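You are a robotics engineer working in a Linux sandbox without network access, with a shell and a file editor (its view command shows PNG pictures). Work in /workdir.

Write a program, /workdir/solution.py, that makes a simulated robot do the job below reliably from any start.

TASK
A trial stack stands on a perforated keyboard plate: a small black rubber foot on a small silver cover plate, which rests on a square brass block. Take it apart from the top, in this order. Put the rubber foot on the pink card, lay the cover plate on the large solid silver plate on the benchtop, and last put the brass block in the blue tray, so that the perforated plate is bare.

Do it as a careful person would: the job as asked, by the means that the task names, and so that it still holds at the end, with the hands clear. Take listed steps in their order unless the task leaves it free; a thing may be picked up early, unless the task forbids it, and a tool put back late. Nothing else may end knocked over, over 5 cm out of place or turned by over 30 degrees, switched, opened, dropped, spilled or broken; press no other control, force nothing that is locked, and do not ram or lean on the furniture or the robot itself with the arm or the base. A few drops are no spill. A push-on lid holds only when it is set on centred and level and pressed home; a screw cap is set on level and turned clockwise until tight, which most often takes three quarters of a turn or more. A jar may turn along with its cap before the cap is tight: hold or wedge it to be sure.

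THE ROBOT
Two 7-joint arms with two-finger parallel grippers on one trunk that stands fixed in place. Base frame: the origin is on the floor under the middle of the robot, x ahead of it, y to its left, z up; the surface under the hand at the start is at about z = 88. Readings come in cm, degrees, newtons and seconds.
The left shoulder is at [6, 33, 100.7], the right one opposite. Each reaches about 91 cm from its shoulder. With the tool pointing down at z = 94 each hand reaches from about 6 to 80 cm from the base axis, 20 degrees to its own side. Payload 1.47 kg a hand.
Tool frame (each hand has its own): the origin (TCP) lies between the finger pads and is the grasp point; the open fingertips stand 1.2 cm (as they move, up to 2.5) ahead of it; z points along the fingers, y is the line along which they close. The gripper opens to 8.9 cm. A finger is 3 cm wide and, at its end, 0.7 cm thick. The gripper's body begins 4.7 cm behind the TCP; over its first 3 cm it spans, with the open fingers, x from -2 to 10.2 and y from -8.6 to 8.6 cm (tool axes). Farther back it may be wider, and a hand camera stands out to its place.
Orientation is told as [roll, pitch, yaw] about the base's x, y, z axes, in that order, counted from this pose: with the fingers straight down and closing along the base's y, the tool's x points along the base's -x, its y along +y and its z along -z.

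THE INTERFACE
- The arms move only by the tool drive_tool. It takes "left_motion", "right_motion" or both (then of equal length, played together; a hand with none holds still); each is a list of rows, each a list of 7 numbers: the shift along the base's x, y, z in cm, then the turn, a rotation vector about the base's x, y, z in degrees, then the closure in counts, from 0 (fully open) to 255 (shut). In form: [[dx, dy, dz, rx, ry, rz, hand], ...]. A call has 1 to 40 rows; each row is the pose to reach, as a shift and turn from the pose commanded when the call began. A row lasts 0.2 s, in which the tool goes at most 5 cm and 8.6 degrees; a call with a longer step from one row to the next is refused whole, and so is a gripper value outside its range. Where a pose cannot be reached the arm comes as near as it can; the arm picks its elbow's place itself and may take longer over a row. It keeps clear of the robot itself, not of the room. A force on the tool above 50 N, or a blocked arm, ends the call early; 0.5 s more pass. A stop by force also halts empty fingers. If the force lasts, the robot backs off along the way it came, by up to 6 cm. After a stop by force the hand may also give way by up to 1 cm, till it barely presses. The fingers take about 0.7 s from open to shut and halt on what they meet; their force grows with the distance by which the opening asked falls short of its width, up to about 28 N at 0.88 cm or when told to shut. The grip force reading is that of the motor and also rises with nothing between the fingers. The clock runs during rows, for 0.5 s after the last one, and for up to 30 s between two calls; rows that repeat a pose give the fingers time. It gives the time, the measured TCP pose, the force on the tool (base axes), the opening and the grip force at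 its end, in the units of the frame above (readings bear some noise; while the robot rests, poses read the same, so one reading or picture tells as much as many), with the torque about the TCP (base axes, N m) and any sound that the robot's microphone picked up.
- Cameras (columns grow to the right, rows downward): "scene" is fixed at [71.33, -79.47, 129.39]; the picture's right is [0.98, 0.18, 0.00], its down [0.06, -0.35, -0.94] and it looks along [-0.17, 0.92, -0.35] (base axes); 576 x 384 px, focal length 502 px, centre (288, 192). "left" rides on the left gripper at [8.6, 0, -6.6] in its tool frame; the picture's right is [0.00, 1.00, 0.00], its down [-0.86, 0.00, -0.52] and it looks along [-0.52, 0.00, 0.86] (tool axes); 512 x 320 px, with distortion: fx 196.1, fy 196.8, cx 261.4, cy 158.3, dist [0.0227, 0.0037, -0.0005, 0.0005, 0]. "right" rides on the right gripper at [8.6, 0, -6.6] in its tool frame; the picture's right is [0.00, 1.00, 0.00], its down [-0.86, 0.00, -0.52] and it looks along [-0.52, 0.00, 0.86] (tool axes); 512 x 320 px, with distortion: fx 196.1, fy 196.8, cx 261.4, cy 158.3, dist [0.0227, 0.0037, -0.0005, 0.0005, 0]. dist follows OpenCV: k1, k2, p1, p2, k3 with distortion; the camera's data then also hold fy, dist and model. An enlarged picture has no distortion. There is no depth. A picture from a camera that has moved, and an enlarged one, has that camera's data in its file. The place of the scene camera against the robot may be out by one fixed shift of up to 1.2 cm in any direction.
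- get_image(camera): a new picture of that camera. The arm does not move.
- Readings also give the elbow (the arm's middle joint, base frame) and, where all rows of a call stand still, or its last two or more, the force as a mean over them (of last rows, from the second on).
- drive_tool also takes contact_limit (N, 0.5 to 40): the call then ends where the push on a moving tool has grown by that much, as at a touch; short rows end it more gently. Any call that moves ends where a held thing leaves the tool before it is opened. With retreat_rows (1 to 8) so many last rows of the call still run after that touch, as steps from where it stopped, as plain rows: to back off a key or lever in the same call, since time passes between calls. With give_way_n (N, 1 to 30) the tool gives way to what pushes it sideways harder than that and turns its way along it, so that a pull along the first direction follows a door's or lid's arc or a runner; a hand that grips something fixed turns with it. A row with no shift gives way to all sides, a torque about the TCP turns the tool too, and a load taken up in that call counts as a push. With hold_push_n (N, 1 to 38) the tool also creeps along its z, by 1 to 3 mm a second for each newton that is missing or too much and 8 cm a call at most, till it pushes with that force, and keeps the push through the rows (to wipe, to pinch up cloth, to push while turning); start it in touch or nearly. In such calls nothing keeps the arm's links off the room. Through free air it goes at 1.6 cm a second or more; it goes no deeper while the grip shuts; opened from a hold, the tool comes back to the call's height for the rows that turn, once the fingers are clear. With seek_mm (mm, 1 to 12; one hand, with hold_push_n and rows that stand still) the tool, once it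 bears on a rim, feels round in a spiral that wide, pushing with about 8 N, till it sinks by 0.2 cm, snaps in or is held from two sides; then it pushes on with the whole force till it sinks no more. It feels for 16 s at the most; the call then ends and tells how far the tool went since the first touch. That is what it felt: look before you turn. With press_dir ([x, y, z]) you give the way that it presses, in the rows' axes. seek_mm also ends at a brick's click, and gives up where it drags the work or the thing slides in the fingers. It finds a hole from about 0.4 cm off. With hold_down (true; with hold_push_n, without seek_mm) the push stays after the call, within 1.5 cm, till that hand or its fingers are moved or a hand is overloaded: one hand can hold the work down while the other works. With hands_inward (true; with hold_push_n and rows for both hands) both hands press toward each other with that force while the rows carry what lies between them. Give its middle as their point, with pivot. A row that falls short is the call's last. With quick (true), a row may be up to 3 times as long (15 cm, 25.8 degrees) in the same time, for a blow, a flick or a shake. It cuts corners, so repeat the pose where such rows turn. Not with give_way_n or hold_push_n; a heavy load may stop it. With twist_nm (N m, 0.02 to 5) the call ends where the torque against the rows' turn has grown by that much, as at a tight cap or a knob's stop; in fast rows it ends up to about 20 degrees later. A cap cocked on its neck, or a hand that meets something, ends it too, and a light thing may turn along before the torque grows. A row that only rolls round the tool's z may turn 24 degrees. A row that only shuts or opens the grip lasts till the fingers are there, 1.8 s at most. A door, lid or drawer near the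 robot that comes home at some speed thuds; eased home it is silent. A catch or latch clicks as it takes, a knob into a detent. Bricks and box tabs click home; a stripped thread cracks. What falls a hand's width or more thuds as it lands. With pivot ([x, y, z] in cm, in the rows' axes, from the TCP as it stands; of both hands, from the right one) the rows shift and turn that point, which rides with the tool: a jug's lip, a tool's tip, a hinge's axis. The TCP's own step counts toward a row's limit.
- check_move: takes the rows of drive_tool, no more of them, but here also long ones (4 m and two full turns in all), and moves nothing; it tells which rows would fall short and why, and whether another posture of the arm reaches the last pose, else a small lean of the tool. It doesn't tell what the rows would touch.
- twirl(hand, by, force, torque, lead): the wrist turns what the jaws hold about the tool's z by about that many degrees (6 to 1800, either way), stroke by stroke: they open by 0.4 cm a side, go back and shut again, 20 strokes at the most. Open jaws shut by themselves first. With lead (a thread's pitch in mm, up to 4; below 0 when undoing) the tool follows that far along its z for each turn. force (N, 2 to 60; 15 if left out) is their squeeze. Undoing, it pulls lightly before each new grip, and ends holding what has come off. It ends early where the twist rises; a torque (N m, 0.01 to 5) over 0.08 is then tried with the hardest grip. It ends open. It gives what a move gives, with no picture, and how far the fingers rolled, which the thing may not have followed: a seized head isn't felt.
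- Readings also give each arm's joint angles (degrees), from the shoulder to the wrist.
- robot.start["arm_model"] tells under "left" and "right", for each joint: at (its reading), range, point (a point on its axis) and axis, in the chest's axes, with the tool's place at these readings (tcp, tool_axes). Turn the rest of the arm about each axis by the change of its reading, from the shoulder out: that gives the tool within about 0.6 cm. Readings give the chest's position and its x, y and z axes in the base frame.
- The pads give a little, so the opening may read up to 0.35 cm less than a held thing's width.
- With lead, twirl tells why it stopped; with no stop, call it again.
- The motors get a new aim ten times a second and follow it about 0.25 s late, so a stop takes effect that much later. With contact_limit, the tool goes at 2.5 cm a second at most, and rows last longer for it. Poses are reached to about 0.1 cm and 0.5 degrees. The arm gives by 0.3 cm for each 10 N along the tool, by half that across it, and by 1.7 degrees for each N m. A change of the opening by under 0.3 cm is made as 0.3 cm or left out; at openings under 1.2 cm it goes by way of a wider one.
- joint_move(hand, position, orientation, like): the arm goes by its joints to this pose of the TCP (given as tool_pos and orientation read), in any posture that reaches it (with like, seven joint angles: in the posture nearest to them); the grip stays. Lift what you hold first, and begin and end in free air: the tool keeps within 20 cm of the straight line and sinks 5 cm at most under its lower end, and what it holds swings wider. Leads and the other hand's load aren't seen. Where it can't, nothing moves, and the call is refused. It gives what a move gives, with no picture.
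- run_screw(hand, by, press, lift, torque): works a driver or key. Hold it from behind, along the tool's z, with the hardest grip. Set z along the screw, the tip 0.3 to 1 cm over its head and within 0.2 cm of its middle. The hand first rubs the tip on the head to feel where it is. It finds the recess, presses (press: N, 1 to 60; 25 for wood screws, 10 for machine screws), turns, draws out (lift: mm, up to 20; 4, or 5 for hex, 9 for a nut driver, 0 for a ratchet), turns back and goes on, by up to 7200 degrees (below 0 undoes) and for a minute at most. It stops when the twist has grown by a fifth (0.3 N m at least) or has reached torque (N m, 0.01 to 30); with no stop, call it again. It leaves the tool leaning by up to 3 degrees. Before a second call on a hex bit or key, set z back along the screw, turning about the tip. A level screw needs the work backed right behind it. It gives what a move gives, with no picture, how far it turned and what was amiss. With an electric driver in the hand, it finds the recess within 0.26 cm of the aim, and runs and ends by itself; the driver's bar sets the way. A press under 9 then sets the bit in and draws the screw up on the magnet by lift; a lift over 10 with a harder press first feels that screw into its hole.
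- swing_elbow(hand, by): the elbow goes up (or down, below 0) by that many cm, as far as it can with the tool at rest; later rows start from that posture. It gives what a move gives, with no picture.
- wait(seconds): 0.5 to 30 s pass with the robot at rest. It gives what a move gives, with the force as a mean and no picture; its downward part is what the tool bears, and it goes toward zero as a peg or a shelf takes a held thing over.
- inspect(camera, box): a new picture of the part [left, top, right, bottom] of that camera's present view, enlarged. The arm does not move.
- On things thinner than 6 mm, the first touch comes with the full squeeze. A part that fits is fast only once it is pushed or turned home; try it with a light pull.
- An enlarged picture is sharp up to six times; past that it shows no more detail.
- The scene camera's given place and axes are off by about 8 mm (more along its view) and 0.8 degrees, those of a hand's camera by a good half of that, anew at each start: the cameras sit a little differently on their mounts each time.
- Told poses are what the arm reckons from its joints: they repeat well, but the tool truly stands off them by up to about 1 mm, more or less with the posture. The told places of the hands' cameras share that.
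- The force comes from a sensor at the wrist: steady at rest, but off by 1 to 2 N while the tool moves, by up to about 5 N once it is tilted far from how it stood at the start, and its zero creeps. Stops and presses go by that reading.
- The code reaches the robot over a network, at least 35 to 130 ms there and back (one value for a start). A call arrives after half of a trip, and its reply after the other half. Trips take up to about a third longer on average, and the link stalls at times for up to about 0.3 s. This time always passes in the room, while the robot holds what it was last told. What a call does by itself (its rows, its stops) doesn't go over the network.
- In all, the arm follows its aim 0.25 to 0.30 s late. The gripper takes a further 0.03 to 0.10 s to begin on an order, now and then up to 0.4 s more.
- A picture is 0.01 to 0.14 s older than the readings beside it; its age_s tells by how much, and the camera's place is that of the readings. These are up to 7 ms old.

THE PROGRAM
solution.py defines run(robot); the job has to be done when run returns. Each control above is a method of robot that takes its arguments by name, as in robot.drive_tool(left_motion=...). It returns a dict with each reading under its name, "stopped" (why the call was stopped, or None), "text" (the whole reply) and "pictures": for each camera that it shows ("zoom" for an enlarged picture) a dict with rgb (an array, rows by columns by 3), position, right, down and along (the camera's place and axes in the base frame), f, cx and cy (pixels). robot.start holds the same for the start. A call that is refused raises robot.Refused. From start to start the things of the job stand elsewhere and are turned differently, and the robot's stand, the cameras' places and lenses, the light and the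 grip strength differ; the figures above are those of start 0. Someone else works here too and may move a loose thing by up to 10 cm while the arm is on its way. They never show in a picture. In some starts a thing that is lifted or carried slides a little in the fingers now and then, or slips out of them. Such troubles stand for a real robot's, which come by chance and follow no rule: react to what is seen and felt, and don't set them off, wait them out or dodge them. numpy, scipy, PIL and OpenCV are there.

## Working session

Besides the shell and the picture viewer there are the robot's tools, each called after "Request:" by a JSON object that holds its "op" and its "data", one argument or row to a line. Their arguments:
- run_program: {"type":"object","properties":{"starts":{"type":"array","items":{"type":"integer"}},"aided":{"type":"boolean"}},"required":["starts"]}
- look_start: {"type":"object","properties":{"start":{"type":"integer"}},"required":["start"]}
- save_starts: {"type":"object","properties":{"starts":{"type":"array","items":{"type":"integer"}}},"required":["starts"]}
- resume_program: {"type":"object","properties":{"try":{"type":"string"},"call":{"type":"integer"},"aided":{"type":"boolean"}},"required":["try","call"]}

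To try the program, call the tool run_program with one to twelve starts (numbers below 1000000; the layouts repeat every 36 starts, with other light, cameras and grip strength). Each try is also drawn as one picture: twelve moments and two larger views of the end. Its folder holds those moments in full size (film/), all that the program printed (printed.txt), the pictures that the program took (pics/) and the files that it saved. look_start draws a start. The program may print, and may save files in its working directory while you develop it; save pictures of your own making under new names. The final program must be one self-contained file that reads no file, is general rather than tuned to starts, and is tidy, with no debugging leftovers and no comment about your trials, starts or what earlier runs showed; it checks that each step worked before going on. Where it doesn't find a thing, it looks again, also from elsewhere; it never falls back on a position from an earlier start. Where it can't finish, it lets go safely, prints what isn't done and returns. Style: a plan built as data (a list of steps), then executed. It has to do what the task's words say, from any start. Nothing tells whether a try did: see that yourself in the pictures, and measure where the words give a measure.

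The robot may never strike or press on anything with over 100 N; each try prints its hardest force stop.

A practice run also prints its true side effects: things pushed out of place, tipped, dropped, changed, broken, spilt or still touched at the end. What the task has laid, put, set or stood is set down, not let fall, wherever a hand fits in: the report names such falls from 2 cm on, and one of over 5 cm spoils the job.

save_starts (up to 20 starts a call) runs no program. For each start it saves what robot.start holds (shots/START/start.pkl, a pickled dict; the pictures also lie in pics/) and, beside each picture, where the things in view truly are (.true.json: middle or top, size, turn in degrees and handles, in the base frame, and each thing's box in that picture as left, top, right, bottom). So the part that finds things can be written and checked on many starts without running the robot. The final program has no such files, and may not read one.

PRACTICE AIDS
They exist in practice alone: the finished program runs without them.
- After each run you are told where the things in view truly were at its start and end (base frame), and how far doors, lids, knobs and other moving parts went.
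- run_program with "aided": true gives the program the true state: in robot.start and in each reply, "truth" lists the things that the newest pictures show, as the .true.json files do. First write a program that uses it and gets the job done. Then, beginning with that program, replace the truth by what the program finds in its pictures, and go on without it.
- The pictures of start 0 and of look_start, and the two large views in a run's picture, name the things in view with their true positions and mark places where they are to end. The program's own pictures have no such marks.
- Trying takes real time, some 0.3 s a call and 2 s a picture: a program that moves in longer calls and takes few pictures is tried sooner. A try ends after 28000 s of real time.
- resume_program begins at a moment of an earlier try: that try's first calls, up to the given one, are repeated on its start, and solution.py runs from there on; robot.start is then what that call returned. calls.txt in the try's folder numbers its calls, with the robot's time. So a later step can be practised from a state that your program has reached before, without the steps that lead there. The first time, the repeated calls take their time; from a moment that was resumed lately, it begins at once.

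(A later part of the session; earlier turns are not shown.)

```bash
cd /workdir && ls && wc -l parts/* && cat parts/1_things.py parts/2_plan.py
```

```text
__pycache__
aided1.py
build.sh
clean.py
dev
kin.py
lib0.py
mont.py
parts
pics
reach.py
rect.py
runs
shots
solution.py
start0
tab.py
v
  116 parts/1_things.py
   31 parts/2_plan.py
  223 parts/3_seeing.py
  144 parts/4_arm.py
  129 parts/5_grasp.py
  219 parts/6_job.py
  862 total
"""Take the trial stack apart from the top and put each of its pieces in its place.

The hand cameras are first calibrated on the grain of the bench. Each thing is then found by
fitting its known outline and colour to pictures from several places. Every step of PLAN is
repeated until a fresh look shows the piece at rest where it belongs.

Lengths are in cm, angles in degrees, forces in newtons, all in the base frame.
"""
import itertools
from dataclasses import dataclass

import cv2
import numpy as np
from scipy import fft
from scipy.ndimage import gaussian_filter1d
from scipy.optimize import least_squares
from scipy.spatial.transform import Rotation

UP = np.array([0.0, 0.0, 1.0])
HANDS = ("left", "right")


class Trouble(Exception):
    """The job cannot go on."""


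# ---------------------------------------------------------------- the things

class Shape:
    """A flat thing: the outline of its top face, its openings, thickness and colour.

    colour     (red, blue, tolerance): log ratios to green, counted from the bench's own colour
    symmetry   the turn after which it looks the same
    tops       heights over the bench at which its top face is looked for
    certainty  the least quality (0 to 2) of a fit that counts as the thing
    wall       for a container, the thickness of its wall
    """

    RASTER = 20

    def __init__(self, name, outline, thickness, colour, symmetry, tops, certainty, openings=(), wall=0):
        self.name, self.thickness, self.colour = name, thickness, colour
        self.symmetry, self.tops, self.certainty, self.wall = symmetry, tops, certainty, wall
        self.outline = np.array(outline, float)
        self.radius = np.linalg.norm(self.outline, axis=1).max()
        rims = [self.outline] + [np.array(o, float)[::-1] for o in openings]
        points, normals = [], []
        for rim in rims:
            for a, b in zip(rim, np.roll(rim, -1, axis=0)):
                length = np.linalg.norm(b - a)
                count = max(1, round(length / 0.35))
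                points += [[*(a + (b - a) * (i + 0.5) / count), 0] for i in range(count)]
                normals += [[(b - a)[1] / length, (a - b)[0] / length, 0]] * count
        self.points, self.normals = np.array(points), np.array(normals)
        self.middle = int((self.radius + 4) * self.RASTER)
        solid = np.zeros((2 * self.middle + 1,) * 2, np.uint8)
        cv2.fillPoly(solid, [np.int32(np.round(r * self.RASTER + self.middle)) for r in rims], 1)
        inward, outward = (cv2.distanceTransform(m, cv2.DIST_L2, 5) for m in (solid, 1 - solid))
        self.depths = (inward - outward) / self.RASTER

    def depth(self, points):
        """How far points, given in the shape's own axes, lie inside it (negative outside)."""
        index = np.clip(np.round(points[..., :2] * self.RASTER).astype(int) + self.middle, 0, 2 * self.middle)
        return self.depths[index[..., 1], index[..., 0]]


def box(x0, x1, y0, y1):
    return [(x0, y0), (x1, y0), (x1, y1), (x0, y1)]


def disc(radius):
    return [(radius * np.cos(a), radius * np.sin(a)) for a in np.radians(range(0, 360, 15))]


PINK, BLUE, BRASS = (0.02, 0.15, 0.08), (-0.38, 0.42, 0.25), (0.08, -0.52, 0.33)
SILVER, BLACK = (-0.14, 0.09, 0.085), None

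FOOT = Shape("rubber foot", disc(0.98), 0.8, BLACK, symmetry=0, tops=(0.9, 2.6), certainty=1.5)
COVER = Shape(
    "cover plate",
    [(-3.68, -6.77), (2.7, -6.77), (3.4, -6.48), (3.72, -5.8), (3.64, 5.75), (3.35, 6.48), (2.65, 6.77),
     (0.65, 6.77), (0.65, 6.2), (-1.27, 6.2), (-1.27, 6.77), (-3.0, 6.77), (-3.48, 6.55), (-3.68, 6.05)],
    0.3, SILVER, symmetry=360, tops=(0.4, 1.2, 2.0), certainty=1.1,
    openings=[box(-3.22, 2.62, -0.07, 5.77),
              [(-3.18, -5.75), (2.65, -5.75), (2.65, -3.73), (0.75, -3.7), (0.72, -1.85), (-1.26, -1.85),
               (-1.33, -3.73), (-3.18, -3.73)]])
BLOCK = Shape("brass block", box(-2, 2, -2, 2), 1.4, BRASS, symmetry=90, tops=(1.6, 2.6), certainty=1.3)
CARD = Shape("pink card", box(-3.8, 3.8, -6.35, 6.35), 0.0, PINK, symmetry=180, tops=(0.0,), certainty=1.3)
PLATE = Shape(
    "solid plate",
    [(-11.65, -8.25), (11.7, -8.4), (11.7, -3.25), (10.9, -3.25), (10.9, -1.4), (10.35, -1.4), (10.35, 0.55),
     (9.45, 0.55), (9.4, 5.2), (7.5, 5.2), (7.5, 7.6), (7.0, 8.2), (-9.6, 8.3), (-11.55, 6.4)],
    0.3, SILVER, symmetry=360, tops=(0.3,), certainty=1.15)
TRAY = Shape("blue tray", box(-6.5, 6.5, -5.5, 5.5), 2.0, BLUE, symmetry=180, tops=(2.0,), certainty=1.25, wall=0.5)


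@dataclass
class Pose:
    """A place and the axes there. For a thing, the place is the middle of its top face."""
    place: np.ndarray
    axes: np.ndarray

    def to_world(self, points):
        return points @ self.axes.T + self.place

    def to_own(self, points):
        return (points - self.place) @ self.axes

    def raised(self, height):
        return Pose(self.place + height * UP, self.axes)


def turn(vector):
    return Rotation.from_rotvec(vector, degrees=True).as_matrix()


# ---------------------------------------------------------------- the plan

@dataclass(frozen=True)
class Grip:
    """A way to hold a thing, in the thing's own axes."""
    spots: tuple        # points of the top face that may come between the pads, best first
    headings: tuple     # directions that the flat of the fingers may take
    width: float        # of the thing between the pads
    gaps: tuple         # the range of finger gaps that shows a good hold
    openings: tuple     # to come down with, best first
    depth: float        # of the fingertips under the top face
    penalty: float = 0.0


@dataclass(frozen=True)
class Step:
    thing: Shape
    goal: Shape
    grips: tuple


PLAN = [
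    Step(FOOT, CARD, (Grip(((0, 0),), tuple(range(0, 360, 15)), 1.95, (0.5, 2.4), (3.0, 2.5), 0.9),)),
    Step(COVER, PLATE, (Grip(((0, -0.8),), (90, 270), 7.36, (6.8, 7.9), (8.88,), 0.75),
                        Grip(((0.3, -6.26),), (0, 180), 1.0, (0.6, 1.5), (2.2,), 0.75, penalty=25))),
    Step(BLOCK, TRAY, (Grip(((0, 0), (1.2, 0), (-1.2, 0), (0, 1.2), (0, -1.2)), (0, 90, 180, 270),
                            4.0, (3.5, 4.7), (5.8, 4.8), 1.25),)),
]
ATTEMPTS = 7
```

```bash
cd /workdir && cat parts/4_arm.py parts/5_grasp.py
```

```text
# ---------------------------------------------------------------- the arms

FULL_OPENING = 8.88
CAMERA_IN_TOOL = np.array([8.6, 0.0, -6.6])
CAMERA_SLANT = 31
FINGERS_DOWN = np.diag([1.0, -1.0, -1.0])
TOLD_ZERO = np.diag([-1.0, 1.0, -1.0])


def tool_axes(heading, lean, roll=0.0):
    """Fingers down with the camera toward heading; they lean toward the camera's side and roll across it."""
    return Rotation.from_euler("ZYX", [heading, -lean, roll], degrees=True).as_matrix() @ FINGERS_DOWN


def tool_angles(axes):
    return Rotation.from_matrix(axes @ FINGERS_DOWN).as_euler("ZYX", degrees=True) * [1, -1, 1]


def between(start, end, count):
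    """Evenly spaced tool poses after start and up to end. The wrist never turns by way of the back."""
    places = np.linspace(start.place, end.place, count + 1)[1:]
    angles = np.linspace(tool_angles(start.axes), tool_angles(end.axes), count + 1)[1:]
    return [Pose(place, tool_axes(*angle)) for place, angle in zip(places, angles)]


def fingertip_lead(gap):
    """How far the fingertips stand ahead of the TCP: they swing on a linkage."""
    return np.sqrt(5.5 ** 2 - (gap / 2 - 0.89) ** 2) - 2.95


def finger_corners(gap, side):
    """The corners of one finger with its linkage, in tool axes."""
    tip = fingertip_lead(gap) + 0.1
    return np.array([[x, side * (gap / 2 + out), z] for x in (-1.7, 1.7)
                     for out, z in ((-0.1, tip), (1.0, tip), (1.8, -2.0), (2.6, -4.7), (-0.4, -4.7))])


class Arm:
    def __init__(self, robot, hand):
        self.robot, self.hand, self.reading = robot, hand, robot.start
        self.side = 1 if hand == "left" else -1
        self.model = robot.start["arm_model"][hand]
        self.chest = np.array(robot.start["chest position"], float)
        self.shoulder = self.chest + [6, 33 * self.side, 0]
        self.opening = FULL_OPENING

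    @property
    def pose(self):
        told = Rotation.from_euler("xyz", self.reading[self.hand + "_orientation"], degrees=True)
        return Pose(np.array(self.reading[self.hand + "_tool_pos"], float), told.as_matrix() @ TOLD_ZERO)

    @property
    def gap(self):
        return self.reading[self.hand + "_finger_gap"]

    def bearing(self, place):
        away = place - self.shoulder
        return np.degrees(np.arctan2(away[..., 1], away[..., 0]))

    def reaches(self, pose):
        """Whether the wrist stays within the arm's span, off the trunk and inside its roll range."""
        along = pose.axes[:, 2]
        wrist = pose.place - 24.7 * along - self.shoulder
        ahead = wrist @ along
        span = np.hypot(ahead, np.linalg.norm(wrist - ahead[..., None] * along, axis=-1) - 7.6)
        twist = np.degrees(np.arctan2(pose.axes[1, 0], pose.axes[0, 0])) - self.bearing(pose.place)
        return (span < 63.6) & (wrist[..., 0] > 11) & (np.abs(twist) < 140)

    def forward(self, joints):
        """The tool's pose at these joint angles."""
        shift, axes = np.zeros(3), np.eye(3)
        for at, point, axis, angle in zip(self.model["at"], self.model["point"], self.model["axis"], joints):
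            swing = turn(np.array(axis) / np.linalg.norm(axis) * (angle - at))
            shift, axes = axes @ (point - swing @ point) + shift, axes @ swing
        return Pose(axes @ self.model["tcp"] + shift + self.chest, axes @ np.array(self.model["tool_axes"]).T)

    def unfold(self):
        """Change to the posture with the elbow up and the camera on the far side of the hand."""
        goal = Pose(np.array([36.0, 46 * self.side, 116]), tool_axes(15 * self.side, 10))

        def mismatch(joints):
            pose = self.forward(joints)
            off = Rotation.from_matrix(pose.axes @ goal.axes.T).as_rotvec()
            return np.r_[pose.place - goal.place, 30 * off, 0.01 * joints[2]]

        self.reading = self.robot.joint_move(
            hand=self.hand, position=goal.place.tolist(),
            orientation=Rotation.from_matrix(goal.axes @ TOLD_ZERO).as_euler("xyz", degrees=True).tolist(),
            like=least_squares(mismatch, [0, 10, 0, 100, 0, 60, 0]).x.tolist())
        if np.linalg.norm(self.pose.place - goal.place) > 3:
            raise Trouble(f"the {self.hand} arm did not reach its working posture")

    def drive(self, rows, **options):
        closure = round(255 * (1 - self.opening / FULL_OPENING))
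        rows = [[*map(float, row), closure] for row in rows]
        self.reading = self.robot.drive_tool(**{self.hand + "_motion": rows + rows[-1:]}, **options)
        return not self.reading["stopped"]

    def move(self, goal, pace=4.5, **options):
        """Go to a pose at pace cm a row. False where the move was stopped on the way."""
        swing = np.linalg.norm(tool_angles(goal.axes) - tool_angles(self.pose.axes))
        path = between(self.pose, goal, 1 + int(max(np.linalg.norm(goal.place - self.pose.place) / pace, swing / 5.5)))
        for first in range(0, len(path), 30):
            start = self.pose
            rows = [np.r_[p.place - start.place, Rotation.from_matrix(p.axes @ start.axes.T).as_rotvec(degrees=True)]
                    for p in path[first:first + 30]]
            if not self.drive(rows, **options):
                return False
        return True

    def lower(self, goal):
        """Go gently to a pose, or only until the hand or its load touches something."""
        return self.move(goal, pace=0.22, contact_limit=2)

    def rise(self, height):
        return self.move(self.pose.raised(height), pace=1.0)

    def set_opening(self, opening):
        self.opening = opening
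        self.drive([np.zeros(6)])

    def park(self):
        self.opening = FULL_OPENING
        self.move(Pose(np.array([34.0, 50 * self.side, 114]), tool_axes(25 * self.side, 10)))

    def picture(self):
        return self.robot.get_image(camera=self.hand)["pictures"][self.hand]

    def viewpoint(self, target, distance, heading, lean, aside=0.0, above=0.0):
        """The tool pose that shows a target so many degrees above the middle of the picture."""
        axes = tool_axes(heading, lean)
        ray = tool_axes(heading, lean - CAMERA_SLANT + above)[:, 2]
        return Pose(target - distance * ray + aside * axes[:, 1] - axes @ CAMERA_IN_TOOL, axes)

    def stereo_poses(self, target, distance):
        """Two poses side by side that show a target from as nearly above as the arm can."""
        for lean in (33, 40, 26, 47, 19, 54, 12, 61, 5):
            poses = [self.viewpoint(target, distance, 0.6 * self.bearing(target), lean, aside * distance, above=8)
                     for aside in (-0.27, 0.27)]
            if all(self.reaches(pose) for pose in poses):
                return sorted(poses, key=lambda pose: np.linalg.norm(pose.place - self.pose.place))
        return []


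# ---------------------------------------------------------------- choosing grasps

HOVER = 4.0
FLOOR = 0.3


@dataclass
class Grasp:
    arm: Arm
    grip: Grip
    opening: float
    hold: Pose          # of the closed tool, in the thing's own axes

    def tool_at(self, thing):
        return Pose(thing.to_world(self.hold.place), thing.axes @ self.hold.axes)


def surface_heights(points, poses, bench):
    """The height of the known things, or of the bench, under each point."""
    heights = np.full(points.shape[:-1], bench)
    for shape, pose in poses.items():
        own = pose.to_own(points * [1, 1, 0] + pose.place[2] * UP) * [1, 1, 0]
        depth, top = shape.depth(own), pose.to_world(own)[..., 2]
        if shape.wall:
            top = np.where(depth > shape.wall + 0.2, bench + FLOOR, top)
        heights = np.maximum(heights, np.where(depth > -0.2, top, bench))
    return heights


def resting_height(step, goal):
    """Of the thing's top face once it lies on or in its goal."""
    return goal.place[2] - (step.goal.thickness - FLOOR if step.goal.wall else 0) + step.thing.thickness


def carrying_height(shape, thing, bench):
    """Of the thing's top face: clear of its support and of a tray's rim, yet low."""
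    return max(thing.place[2] + 1.8, bench + 3.3 + shape.thickness)


def is_placed(step, thing, goal):
    inside = step.goal.depth(goal.to_own(thing.to_world(step.thing.points))).min() > step.goal.wall - 0.35
    level = thing.axes[2, 2] > np.cos(np.radians(6))
    return inside and level and abs(thing.place[2] - resting_height(step, goal)) < 0.8


def holding_pose(grip, spot, heading, lean, roll, thickness):
    """The closed tool in the thing's axes, with the patch where the pads bear centred on spot."""
    axes, slant = tool_axes(heading, lean, roll), np.radians(max(lean, 0.1))
    sunk = max(min(grip.depth, thickness + 0.3) - thickness / 2, 0.3)
    patch = min(sunk / np.tan(slant), 3 / np.cos(slant) - sunk * np.tan(slant)) - sunk * np.tan(slant)
    corner = np.r_[spot, 0] - patch / 2 * tool_axes(heading, 0)[:, 0]
    hold = Pose(corner - axes @ [-1.5, 0, fingertip_lead(grip.width)], axes)
    return hold.raised(-grip.depth - abs(axes[2, 1]) * grip.width / 2)


def finger_room(grasp, thing, thickness, others, bench):
    """How much higher than planned the fingers must stay, and how unevenly the two are supported."""
    grip = grasp.grip
    tip, half = fingertip_lead(grip.width), grasp.opening / 2
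    section = [(grip.width / 2 + 0.1, tip), (half, tip), (half + 0.7, tip), (half + 1.1, tip - 1.5)]
    fingers = np.array([[(x, side * y, z) for x in np.linspace(-1.5, 1.5, 7) for y, z in section] for side in (-1, 1)])
    points = grasp.tool_at(thing).to_world(fingers)
    heights = surface_heights(points, others, bench)
    supports = np.maximum(heights, thing.place[2] - thickness - 0.5).mean(1)
    return max(0.0, (heights - points[..., 2]).max()), abs(supports[0] - supports[1])


def release_options(step, thing, goal):
    """Level poses of the thing wholly on or in its goal, as (axes, places, costs) for each turn."""
    line = np.arange(-9, 9.1, 0.75) if step.goal is PLATE else np.zeros(1)
    offsets = np.array([(x, y, 0) for x in line for y in line])
    places = goal.to_world(offsets) * [1, 1, 0] + resting_height(step, goal) * UP
    yaw = np.degrees(np.arctan2(thing.axes[1, 0], thing.axes[0, 0]))
    options = []
    for swing in range(-120, 121, 10):
        axes = turn((yaw + swing) * UP)
        margins = step.goal.depth(goal.to_own(places[:, None] + step.thing.points @ axes.T)).min(1)
        costs = 0.02 * abs(swing) + 0.5 * np.linalg.norm(offsets, axis=1) + 4 * np.maximum(0, 1.8 - margins)
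        options.append((axes, places[margins > 0.5], costs[margins > 0.5]))
    return options


def choose_release(grasp, carried, options):
    """The cost and the thing's pose of the best release that the arm can carry it to, or None."""
    arm, choices = grasp.arm, []
    for axes, places, costs in options:
        tools = grasp.tool_at(Pose(places, axes))
        usable = arm.reaches(tools) & arm.reaches(tools.raised(HOVER))
        if usable.any():
            best = np.where(usable, costs, np.inf).argmin()
            choices.append((costs[best], Pose(places[best], axes)))
    for cost, release in sorted(choices, key=lambda choice: choice[0]):
        over = release.raised(carried.place[2] - release.place[2])
        if all(arm.reaches(pose) for pose in between(grasp.tool_at(carried), grasp.tool_at(over), 4)):
            return cost, release
    return None


def choose_grasp(step, arms, busy, poses, bench, failed):
    """The cheapest grasp that clears the things around and can be carried to the goal, or None."""
    shape, thing = step.thing, poses[step.thing]
    others = {other: pose for other, pose in poses.items() if other is not shape}
    carried = thing.raised(carrying_height(shape, thing, bench) - thing.place[2])
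    options, rated = release_options(step, thing, poses[step.goal]), []
    for grip in step.grips:
        for spot, heading, lean, roll in itertools.product(grip.spots, grip.headings, range(0, 43, 3), range(-9, 10, 3)):
            hold = holding_pose(grip, spot, heading, lean, roll, shape.thickness)
            effort = grip.penalty + 0.2 * lean + 0.3 * max(0, lean - 18) + abs(roll) * (0.3 + 0.15 * grip.width)
            effort += 3 * np.linalg.norm(np.subtract(spot, grip.spots[0]))
            for arm, opening in itertools.product(arms, grip.openings):
                crossing = max(0, -arm.side * poses[step.goal].place[1] - 5) + max(0, -arm.side * thing.place[1] - 5)
                cost = effort + 4 * (opening != grip.openings[0]) + 0.15 * crossing + 0.5 * (arm is not busy)
                rated.append((cost, Grasp(arm, grip, opening, hold)))
    best, least = None, np.inf
    for cost, grasp in sorted(rated, key=lambda item: item[0]):
        if cost >= least:
            break
        tool = grasp.tool_at(thing)
        if not (grasp.arm.reaches(tool) and grasp.arm.reaches(tool.raised(HOVER))):
            continue
        lift, uneven = finger_room(grasp, thing, shape.thickness, others, bench)
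        cost += 15 * lift + 8 * uneven + 0.01 * abs(tool_angles(tool.axes)[0] - grasp.arm.bearing(tool.place))
        cost += 8 * sum(abs(axis @ tool.axes[:, 1]) > 0.9 for axis in failed)
        release = choose_release(grasp, carried, options) if cost < least else None
        if release and cost + release[0] < least:
            best, least = grasp, cost + release[0]
    return best
```

```bash
cd /workdir && cat parts/6_job.py; cat build.sh; cat dev/hooks.py
```

```text
# ---------------------------------------------------------------- doing the job

class Job:
    def __init__(self, robot):
        self.arms = [Arm(robot, hand) for hand in HANDS]
        self.busy = None
        self.bench = 88.0
        self.mounts, self.wood = {}, {}
        self.poses = {}         # things as last measured
        self.last_seen = {}     # where to look first

    def use(self, arm):
        """Only one arm is over the bench at a time."""
        if self.busy not in (None, arm):
            self.busy.park()
        self.busy = arm

    def view(self, arm, load=()):
        hidden = [arm.pose.to_world(finger_corners(arm.gap, side)) for side in (-1, 1)]
        return View(arm.picture(), self.mounts[arm.hand], self.wood[arm.hand], hidden + list(load))

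    def prepare(self):
        """Calibrate the hand cameras, and get a first idea of the bench from the same pictures."""
        shots = []
        for arm in self.arms:
            arm.unfold()
        for arm in self.arms:
            self.use(arm)
            spot = np.array([52, 20 * arm.side, self.bench])
            poses = [arm.viewpoint(spot, 26, *angles) for angles in ((70, 10), (0, -5), (-70, 10), (0, 50))]
            for pose in poses + [arm.viewpoint(np.array([64, 8 * arm.side, self.bench]), 42, 0, CAMERA_SLANT)]:
                if not arm.move(pose):
                    raise Trouble(f"the {arm.hand} arm was stopped on its way over the bench")
                shots.append((arm.hand, arm.picture(), [arm.pose.to_world(finger_corners(arm.gap, s)) for s in (-1, 1)]))
        self.mounts, self.wood, self.bench = calibrate([shot[:2] for shot in shots], self.bench)
        views = [View(picture, self.mounts[hand], self.wood[hand], hidden) for hand, picture, hidden in shots]
        for shape, using in ((CARD, views), (TRAY, views), (PLATE, views), (COVER, views[4::5])):
            self.measure(shape, using, WORK_MIDDLE, WORK_REACH)
        if COVER in self.poses:
            self.last_seen[FOOT] = self.last_seen[BLOCK] = self.poses[COVER].place

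    def measure(self, shape, views, centre, reach):
        pose = find(views, shape, self.bench, centre, reach)
        if pose is None:
            self.poses.pop(shape, None)
            return False
        self.poses[shape], self.last_seen[shape] = pose, pose.place
        return True

    def look(self, target, distance):
        """Two views of a place, by the arm in use if it can get there."""
        for arm in sorted(self.arms, key=lambda arm: -arm.side * target[1] - 40 * (arm is self.busy)):
            poses = arm.stereo_poses(target, distance)
            if poses:
                self.use(arm)
                arm.opening = FULL_OPENING
                return [self.view(arm) for pose in poses if arm.move(pose)]
        return []

    def places_to_try(self, shape):
        """Where it was last seen, then whatever resembles it from higher up, near by and all over."""
        areas = [([np.r_[spot, self.bench] for spot in SURVEY_SPOTS], WORK_MIDDLE, WORK_REACH)]
        if shape in self.last_seen:
            last = self.last_seen[shape]
            yield last
            areas.insert(0, ([last], last, 25))
        for spots, centre, reach in areas:
            views = [view for spot in spots for view in self.look(spot, 34)]
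            for _, pose in candidates(views, shape, self.bench, centre, reach):
                yield pose.place

    def locate(self, shape):
        """Measure a thing from close by, and with it the things that it touches or nearly does."""
        for place in self.places_to_try(shape):
            for _ in range(2):
                views = self.look(place, 19 + 0.5 * shape.radius)
                if not views or not self.measure(shape, views, place, 14):
                    break
                found = self.poses[shape].place
                if np.linalg.norm(found[:2] - place[:2]) < 5:
                    for other, pose in list(self.poses.items()):
                        if other is not shape and other.depth(pose.to_own(found)) > -3.9:
                            self.measure(other, views, pose.place, 12)
                    return
                place = found
        if shape not in self.poses:
            raise Trouble(f"the {shape.name} was not found")

    def is_done(self, step):
        self.poses.pop(step.thing, None)
        self.locate(step.thing)
        if step.goal not in self.poses:
            self.locate(step.goal)
        return is_placed(step, self.poses[step.thing], self.poses[step.goal])

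    def pick(self, shape, grasp):
        """Come down over a thing and close on it. Gives its pose, or None with the hand open and clear."""
        arm, grip, thing = grasp.arm, grasp.grip, self.poses[shape]
        self.use(arm)
        arm.opening = grasp.opening
        if not arm.move(grasp.tool_at(thing).raised(HOVER), pace=3):
            return None
        now = find([self.view(arm)], shape, self.bench, thing.place, 12, tops=(thing.place[2] - self.bench,))
        if now is not None:
            shift = (now.place - thing.place) * [1, 1, 0]
            if np.linalg.norm(shift) > 0.8:
                self.last_seen[shape] = now.place
                return None
            thing = Pose(thing.place + shift, thing.axes)

        others = {other: pose for other, pose in self.poses.items() if other is not shape}
        lift = finger_room(grasp, thing, shape.thickness, others, self.bench)[0]
        tool = grasp.tool_at(thing)
        swing = (fingertip_lead(grip.width) - fingertip_lead(grasp.opening)) * tool.axes[:, 2]
        probe = Pose(tool.place + swing, tool.axes)
        arm.move(probe.raised(HOVER - 1))
        arm.lower(probe.raised(max(0, lift - 0.35 if shape.thickness < 0.5 else lift - 0.05)))
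        short = arm.pose.place[2] - probe.place[2]
        if short < grip.depth - 0.1:
            arm.move(Pose(arm.pose.place - swing, tool.axes), pace=0.3)
            arm.set_opening(0)
            if grip.gaps[0] < arm.gap < grip.gaps[1]:
                grasp.hold = Pose(thing.to_own(arm.pose.place), thing.axes.T @ arm.pose.axes)
                return thing
            arm.set_opening(grasp.opening)
        arm.rise(HOVER)
        return None

    def goal_moved(self, step, grasp, carried):
        """Look at the goal past the carried thing, swinging the wrist round where it doesn't show."""
        arm, before, views = grasp.arm, self.poses[step.goal], []
        outline = np.array([(*point, z) for point in step.thing.outline for z in (0.2, -step.thing.thickness - 0.2)])
        for swing in (0, 50, -50):
            thing = Pose(carried.place, turn(swing * UP) @ carried.axes)
            if swing and not (arm.reaches(grasp.tool_at(thing)) and arm.move(grasp.tool_at(thing))):
                continue
            views.append(self.view(arm, [thing.to_world(outline * [1.1, 1.1, 1])]))
            if self.measure(step.goal, views, before.place, 13):
                after = self.poses[step.goal]
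                drift = step.goal.depth(before.to_own(after.to_world(step.goal.points)))
                return swing != 0 or np.abs(drift).max() > 0.8
        return False

    def deliver(self, step, grasp, thing):
        """Carry the held thing low to its goal and set it down by touch; leave the hand open and clear."""
        arm, grip = grasp.arm, grasp.grip

        def carry(pose, pace):
            return arm.move(grasp.tool_at(pose), pace) and grip.gaps[0] < arm.gap

        height = carrying_height(step.thing, thing, self.bench)
        carried = thing.raised(height - thing.place[2])
        going = carry(carried, 0.7)
        for _ in range(3):
            choice = going and choose_release(grasp, carried, release_options(step, carried, self.poses[step.goal]))
            if not choice:
                break
            carried = choice[1].raised(height - choice[1].place[2])
            going = carry(carried, 2.0) and self.goal_moved(step, grasp, carried)
        del self.poses[step.thing]
        self.last_seen[step.thing] = arm.pose.to_world(grasp.hold.to_own(np.zeros(3))) * [1, 1, 0] + (self.bench + 1) * UP
        if arm.gap > grip.gaps[0]:
            arm.lower(arm.pose.raised(self.bench + step.thing.thickness - 0.6 - height))
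            arm.set_opening(min(arm.gap + 1.3, FULL_OPENING))
        arm.rise(HOVER)

    def do(self, step):
        failed = []
        for _ in range(ATTEMPTS):
            if self.is_done(step):
                return
            grasp = choose_grasp(step, self.arms, self.busy, self.poses, self.bench, failed)
            if grasp is None:
                raise Trouble(f"no arm can take the {step.thing.name} to the {step.goal.name}")
            closing = grasp.tool_at(self.poses[step.thing]).axes[:, 1]
            thing = self.pick(step.thing, grasp)
            if thing is None:
                failed.append(closing)
            else:
                failed = []
                self.deliver(step, grasp, thing)
        if not self.is_done(step):
            raise Trouble(f"the {step.thing.name} did not get to the {step.goal.name}")

    def clear_away(self):
        """Set down whatever is still held, and take the hand away from the bench."""
        arm = self.busy
        if arm is None:
            return
        if arm.opening == 0 and arm.gap > 0.5:
            arm.lower(arm.pose.raised(self.bench + 1.5 - arm.pose.place[2]))
            arm.set_opening(min(arm.gap + 1.3, FULL_OPENING))
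        arm.rise(max(0, self.bench + 12 - arm.pose.place[2]))
        arm.park()


WORK_MIDDLE, WORK_REACH = np.array([58.0, -5.0]), 48
SURVEY_SPOTS = [(72, 12), (42, 12), (42, -24), (72, -18)]


def run(robot):
    job, left = Job(robot), list(PLAN)
    try:
        job.prepare()
        for step in PLAN:
            job.do(step)
            left.remove(step)
        for step in PLAN[:-1]:
            left = [step]
            job.do(step)
        print("Done: the stack is taken apart and each piece is in its place.")
    except (Trouble, robot.Refused) as reason:
        print(f"Stopped: {reason}.")
        for step in left:
            print(f"Not done: {step.thing.name} to the {step.goal.name}.")
    try:
        job.clear_away()
    except robot.Refused as reason:
        print(f"The hand could not be taken clear: {reason}")
#!/bin/sh
cd /workdir; cat parts/[1-6]_*.py > clean.py
if [ "$1" = clean ]; then cp clean.py solution.py; else cat clean.py dev/hooks.py "$@" > solution.py; fi
python3 -m py_compile solution.py


# ======== development only
import pickle as _pk, time as _tm
_OUT, _LOG = [], []
DEV = {}
def _say(*a): _OUT.append(' '.join(map(str, a)))
def _ps(p): return f"{p.place.round(2)} yaw {np.degrees(np.arctan2(p.axes[1,0],p.axes[0,0])):.1f} tilt {np.degrees(np.arccos(min(1,abs(p.axes[2,2])))):.1f}" if p is not None else None
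_drive = Arm.drive
def _d(s, rows, **k):
    r = _drive(s, rows, **k); h = s.hand; x = s.reading
    _say('   ', h[0], x['t'], len(rows), x[h+'_tool_pos'], tool_angles(s.pose.axes).round(1), 'F', x[h+'_force'], 'gap', s.gap, x[h+'_gripper_force'], 'T' if k else '', (x['stopped'] or '')[:90])
    return r
Arm.drive = _d
_move = Arm.move
def _m(s, goal, *a, **k):
    r = _move(s, goal, *a, **k)
    if r and np.linalg.norm(goal.place - s.pose.place) > .45: _say('   !!! SHORT', goal.place.round(2), s.reading['text'][-300:].replace('\n', '|'))
    return r
Arm.move = _m
_refine, _cand, _find = refine, candidates, find
def find(views, shape, bench, centre, reach, tops=None):
    global refine, candidates
    q = []; sc = []
    def refine(*a):
        r = _refine(*a); q.append(round(float(r[1]), 2)); return r
    def candidates(*a):
        r = _cand(*a); sc.extend(round(float(x[0]), 2) for x in r); return r
    r = _find(views, shape, bench, centre, reach, tops)
    refine, candidates = _refine, _cand
    _say('  FIND', shape.name, len(views), _ps(r), sc, q)
    _LOG.append(dict(shape=shape.name, views=[(v.picture, v.args) for v in views], bench=bench, centre=centre, reach=reach, tops=tops, pose=r and (r.place, r.axes)))
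    return r
_vi = View.__init__
def _v(s, picture, *a): _vi(s, picture, *a); s.args = a
View.__init__ = _v
_cg = choose_grasp
def choose_grasp(step, *a):
    t = _tm.time(); g = _cg(step, *a)
    _say(' GRASP', step.thing.name, g and (g.arm.hand, g.grip.width, g.opening, g.hold.place.round(2), tool_angles(g.tool_at(a[2][step.thing]).axes).round(1)), round(_tm.time() - t, 1))
    return g
_ip = is_placed
def is_placed(step, *a):
    r = _ip(step, *a); _say(' PLACED?', step.thing.name, r); return r
_run = run
def run(robot):
    np.set_printoptions(suppress=True)
    try:
        if 'setup' in DEV: DEV['setup'](robot)
        _run(robot)
    finally:
        open('log.txt', 'w').write('\n'.join(_OUT) + '\n'); _pk.dump(_LOG, open('log.pkl', 'wb'))
        print('grasps', sum(l.startswith(' GRASP') for l in _OUT), 'short', sum('SHORT' in l for l in _OUT), 'lost', sum('left the' in l for l in _OUT), 'none', sum('FIND' in l and 'None' in l for l in _OUT))
```

```bash
cd /workdir && cat parts/3_seeing.py
```

```text
# ---------------------------------------------------------------- seeing

def log_colours(rgb):
    """Per pixel: the log ratios of red and of blue to green, and the log brightness."""
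    red, green, blue = np.moveaxis(np.log(cv2.GaussianBlur(np.float32(rgb), (0, 0), 0.7) + 6), -1, 0)
    return np.dstack([red - green, blue - green, (red + green + blue) / 3])


def camera_pose(picture, mount):
    """The told pose of a hand camera, corrected by the shift and turn of its mount."""
    axes = np.column_stack([picture["right"], picture["down"], picture["along"]])
    return Pose(picture["position"] + axes @ mount[:3], axes @ turn(mount[3:6]))


def pixel_rays(picture, pixels):
    lens = np.array([[picture["f"], 0, picture["cx"]], [0, picture["fy"], picture["cy"]], [0, 0, 1]])
    flat = cv2.undistortPoints(np.float64(pixels).reshape(-1, 1, 2), lens, np.float64(picture["dist"]))
    return np.column_stack([flat.reshape(-1, 2), np.ones(len(flat))])


def calibrate(shots, bench):
    """Match the wood's grain between the (hand, picture) shots.

    Gives each hand camera's mount error, the wood's colour in each, and the height of the bench.
    """
    wood = {hand: np.median([np.median(log_colours(p["rgb"])[:200], axis=(0, 1)) for h, p in shots if h == hand], axis=0)
            for hand in HANDS}
    sift = cv2.SIFT_create(1500, contrastThreshold=0.01, enable_precise_upscale=True)
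    features = []
    for hand, picture in shots:
        woody = np.linalg.norm(cv2.blur(log_colours(picture["rgb"]) - wood[hand], (7, 7))[..., :2], axis=-1) < 0.08
        keys, codes = sift.detectAndCompute(cv2.cvtColor(picture["rgb"], cv2.COLOR_RGB2GRAY), np.uint8(woody))
        if len(keys) > 1:
            features.append(((hand, picture), pixel_rays(picture, [k.pt for k in keys]), codes))

    def mounts(x):
        return dict(zip(HANDS, (x[:6], x[6:12])))

    def on_bench(shot, rays, x):
        camera = camera_pose(shot[1], mounts(x)[shot[0]])
        rays = rays @ camera.axes.T
        return (camera.place + rays * (x[12] - camera.place[2]) / rays[:, 2:])[:, :2]

    def mismatch(x):
        return np.concatenate([(on_bench(one, a, x) - on_bench(two, b, x)).ravel() for one, a, two, b in pairs])

    guess, pairs = np.r_[np.zeros(12), bench], []
    for (one, rays1, codes1), (two, rays2, codes2) in itertools.combinations(features, 2):
        matches = [m for m, rival in cv2.BFMatcher().knnMatch(codes1, codes2, k=2) if m.distance < 0.8 * rival.distance]
        a, b = rays1[[m.queryIdx for m in matches]], rays2[[m.trainIdx for m in matches]]
        near = np.linalg.norm(on_bench(one, a, guess) - on_bench(two, b, guess), axis=1) < 4
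        pairs.append((one, a[near], two, b[near]))
    if sum(len(pair[1]) for pair in pairs) < 80:
        raise Trouble("the hand cameras show too little of the bench to be calibrated")
    for scale in (0.5, 0.06):
        guess = least_squares(mismatch, guess, loss="cauchy", f_scale=scale).x
    return mounts(guess), wood, guess[12]


class View:
    """A calibrated picture. The solids in hidden (sets of corner points) block part of it."""

    def __init__(self, picture, mount, wood, hidden):
        self.picture = picture
        self.camera = camera_pose(picture, mount)
        self.colours = np.float32(log_colours(picture["rgb"]) - wood)
        self.clear = np.zeros(self.colours.shape[:2], np.float32)
        self.clear[3:-32, 3:-3] = 1
        for corners in hidden:
            cv2.fillConvexPoly(self.clear, cv2.convexHull(np.int32(self.pixels(corners))), 0)
        self.clear = cv2.erode(self.clear, np.ones((7, 7)))

    def pixels(self, points):
        lens, local = self.picture, self.camera.to_own(points)
        flat = np.clip(local[..., :2] / np.maximum(local[..., 2:], 0.5), -3, 3)
        square = (flat ** 2).sum(-1, keepdims=True)
        flat = flat * (1 + lens["dist"][0] * square + lens["dist"][1] * square ** 2)
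        return np.float32(flat * [lens["f"], lens["fy"]] + [lens["cx"], lens["cy"]])

    def sample(self, points):
        """The colours at a two-dimensional array of points, and which of them can be seen."""
        pixels = self.pixels(points)
        return (cv2.remap(self.colours, pixels, None, cv2.INTER_CUBIC, borderMode=cv2.BORDER_REPLICATE),
                cv2.remap(self.clear, pixels, None, cv2.INTER_NEAREST))

    def sharpness(self, points):
        """A weight that favours near and square-on views."""
        ray = self.camera.place - points
        return ray[..., 2] / np.linalg.norm(ray, axis=-1) ** 3


def likeness(shape, colours):
    """How much each colour is the shape's own, from 0 to 1."""
    if shape.colour is BLACK:
        off = np.maximum((colours[..., 2] + 1.3) / 0.75, np.linalg.norm(colours[..., :2] - SILVER[:2], axis=-1) / 0.3)
    else:
        off = np.linalg.norm(colours[..., :2] - shape.colour[:2], axis=-1) / shape.colour[2]
    return np.float32(np.clip(2 - 1.5 * off, 0, 1))


CONTRAST = np.float32([2, 2, 1])


def evidence(views, shape, grid, pitch):
    """Maps over a level grid: the shape's colour (-1 to 1), edge direction (doubled angle), edge strength."""
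    maps, weights = np.zeros(grid.shape[:2] + (4,), np.float32), np.full(grid.shape[:2], 1e-9, np.float32)
    for view in views:
        colours, seen = view.sample(grid)
        gx, gy = (cv2.Sobel(colours, -1, *d, scale=1 / (8 * pitch)) * CONTRAST for d in ((1, 0), (0, 1)))
        xx, yy, xy = (cv2.GaussianBlur(m.sum(-1), (0, 0), 1) for m in (gx * gx, gy * gy, gx * gy))
        energy = xx + yy + 0.03
        weight = np.float32(seen * view.sharpness(grid))
        layers = [2 * likeness(shape, colours) - 1, (xx - yy) / energy, 2 * xy / energy, (xx + yy) / energy]
        maps += np.dstack(layers) * weight[..., None]
        weights += weight
    return cv2.GaussianBlur(maps / weights[..., None], (0, 0), 1)[::2, ::2]


def template(shape, yaw, pitch):
    """Weights that, laid over the evidence maps, score the shape at that yaw from 0 to about 1."""
    half = int((shape.radius + 1.5) / pitch)
    line = np.arange(-half, half + 1) * pitch
    depth = shape.depth(np.dstack(np.meshgrid(line, line)) @ turn(yaw * UP)[:2, :2])
    gy, gx = np.gradient(depth)
    doubled = 2 * np.arctan2(gy, gx)
    rim, inside, around = (m / m.sum() for m in (np.exp(-(depth / pitch) ** 2), depth > 0.2, np.abs(depth + 0.9) < 0.5))
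    plain = (depth > 0.5) / (depth > 0.5).sum()
    if shape is COVER:
        layers = [0.15 * inside, rim * np.cos(doubled), rim * np.sin(doubled), -0.3 * plain]
    else:
        layers = [0.3 * (inside - around), 0.4 * rim * np.cos(doubled), 0.4 * rim * np.sin(doubled), 0 * plain]
    return np.float32(np.dstack(layers))


def candidates(views, shape, bench, centre, reach, tops=None):
    """The three likeliest level poses of a shape within reach of a centre, as (score, pose), best first."""
    tops = tops or shape.tops
    pitch = 0.2 if shape in (FOOT, COVER) else 0.35
    half = int((reach + shape.radius + 2) / pitch)
    line = np.arange(-2 * half, 2 * half + 1) * pitch / 2
    x, y = np.meshgrid(centre[0] + line, centre[1] + line)
    size = (fft.next_fast_len(2 * half + 1, True),) * 2
    spectra = np.array([fft.rfft2(evidence(views, shape, np.dstack([x, y, 0 * x + bench + top]), pitch / 2), size, (0, 1))
                        for top in tops])
    x, y = x[::2, ::2], y[::2, ::2]
    best, yaws = np.full((len(tops), *x.shape), -1.0), np.zeros((len(tops), *x.shape))
    for yaw in np.arange(0, max(shape.symmetry, 1), np.degrees(2 * pitch / shape.radius)):
        weights = template(shape, yaw, pitch)
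        scores = fft.irfft2((spectra * fft.rfft2(weights, size, (0, 1)).conj()).sum(-1), size)
        scores = np.roll(scores, len(weights) // 2, (1, 2))[:, :len(x), :len(x)]
        yaws[scores > best] = yaw
        best = np.maximum(best, scores)
    best[:, np.hypot(x - centre[0], y - centre[1]) > reach] = -1
    found = []
    for _ in range(3):
        level, row, column = index = np.unravel_index(best.argmax(), best.shape)
        place = np.array([x[row, column], y[row, column], bench + tops[level]])
        found.append((best[index], Pose(place, turn(yaws[index] * UP))))
        best[:, np.hypot(x - place[0], y - place[1]) < 1.5] = -1
    return found


def silhouette(view, shape, pose, span):
    """Look across the predicted silhouette for the true one.

    Gives, for the outline points in sight: the points (own axes), the camera's place, the
    normal of the plane through the camera and the edge found, and whether that edge is distinct.
    """
    own, normals = shape.points.copy(), shape.normals @ pose.axes.T
    facing = ((view.camera.place - pose.to_world(own)) * normals).sum(1) > 0
    if shape.colour is not SILVER:
        own[facing, 2] = -shape.thickness
    points, tangents = pose.to_world(own), np.cross(pose.axes[:, 2], normals)
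    steps = np.arange(-span - 0.12, span + 0.13, 0.03)
    lines = points[:, None] + steps[:, None] * normals[:, None]
    samples = [view.sample(lines + along * tangents[:, None]) for along in (-0.1, 0, 0.1)]
    colours, seen = np.mean([s[0] for s in samples], axis=0), samples[1][1].min(1) > 0
    slope = gaussian_filter1d(colours, 1.0, axis=1, order=1) / 0.03
    if shape.colour is BLACK:
        strength = slope[..., 2]
    elif shape.colour is SILVER:
        strength = np.linalg.norm(slope * CONTRAST, axis=-1)
    else:
        strength = -2 * slope[..., :2] @ shape.colour[:2] / np.linalg.norm(shape.colour[:2])
    pick = (np.sqrt(np.maximum(strength, 0)) * np.exp(-0.5 * (steps / (1.5 * span)) ** 2))[:, 4:-4].argmax(1) + 4
    planes = np.cross(points + steps[pick, None] * normals - view.camera.place, tangents)
    planes /= np.linalg.norm(planes, axis=1, keepdims=True)
    distinct = strength[np.arange(len(pick)), pick] > (0.5 if shape.colour in (BLACK, BRASS) else 0.2)
    return own[seen], np.tile(view.camera.place, (seen.sum(), 1)), planes[seen], distinct[seen]


def refine(views, shape, start, tops):
    """Fit a pose to the silhouettes. Gives the pose and the share of the outline that it explains.

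    The unknowns are a shift, a turn, and a margin by which blur and shade swell the silhouette.
    """
    fixed, tilt = 1e6, 0.5 if shape is COVER else 1e6
    stiffness = np.array([0.01, 0.01, 0.01 if len(tops) > 1 else fixed, tilt, tilt, 0.01 if shape.symmetry else fixed, 1])
    x, pose = np.zeros(7), start
    for span in (0.7, 0.7, 0.45, 0.3, 0.3):
        edges = [silhouette(view, shape, pose, span) for view in views]
        own, eyes, planes, distinct = map(np.concatenate, zip(*edges))
        for _ in range(4):
            points = pose.to_world(own)
            misses = ((points - eyes) * planes).sum(1) + x[6]
            slopes = np.column_stack([planes, np.cross(points - pose.place, planes), np.ones(len(own))])
            weighted = slopes.T * (distinct / (1 + (4 * misses / span) ** 2))
            x -= np.linalg.solve(weighted @ slopes + np.diag(stiffness), weighted @ misses + stiffness * x)
            pose = Pose(start.place + x[:3], turn(np.degrees(x[3:6])) @ start.axes)
    hits = distinct & (np.abs(misses) < 0.12)
    return pose, hits.sum() / max(len(hits), 0.4 * len(shape.points))


def find(views, shape, bench, centre, reach, tops=None):
    """The best pose of a shape within reach of a centre, or None where nothing fits well enough."""
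    best, least = None, shape.certainty
    for score, start in candidates(views, shape, bench, centre, reach, tops):
        pose, explained = refine(views, shape, start, tops or shape.tops)
        if score + explained > least and -0.7 < pose.place[2] - bench - shape.thickness < 3:
            best, least = pose, score + explained
    return best
```

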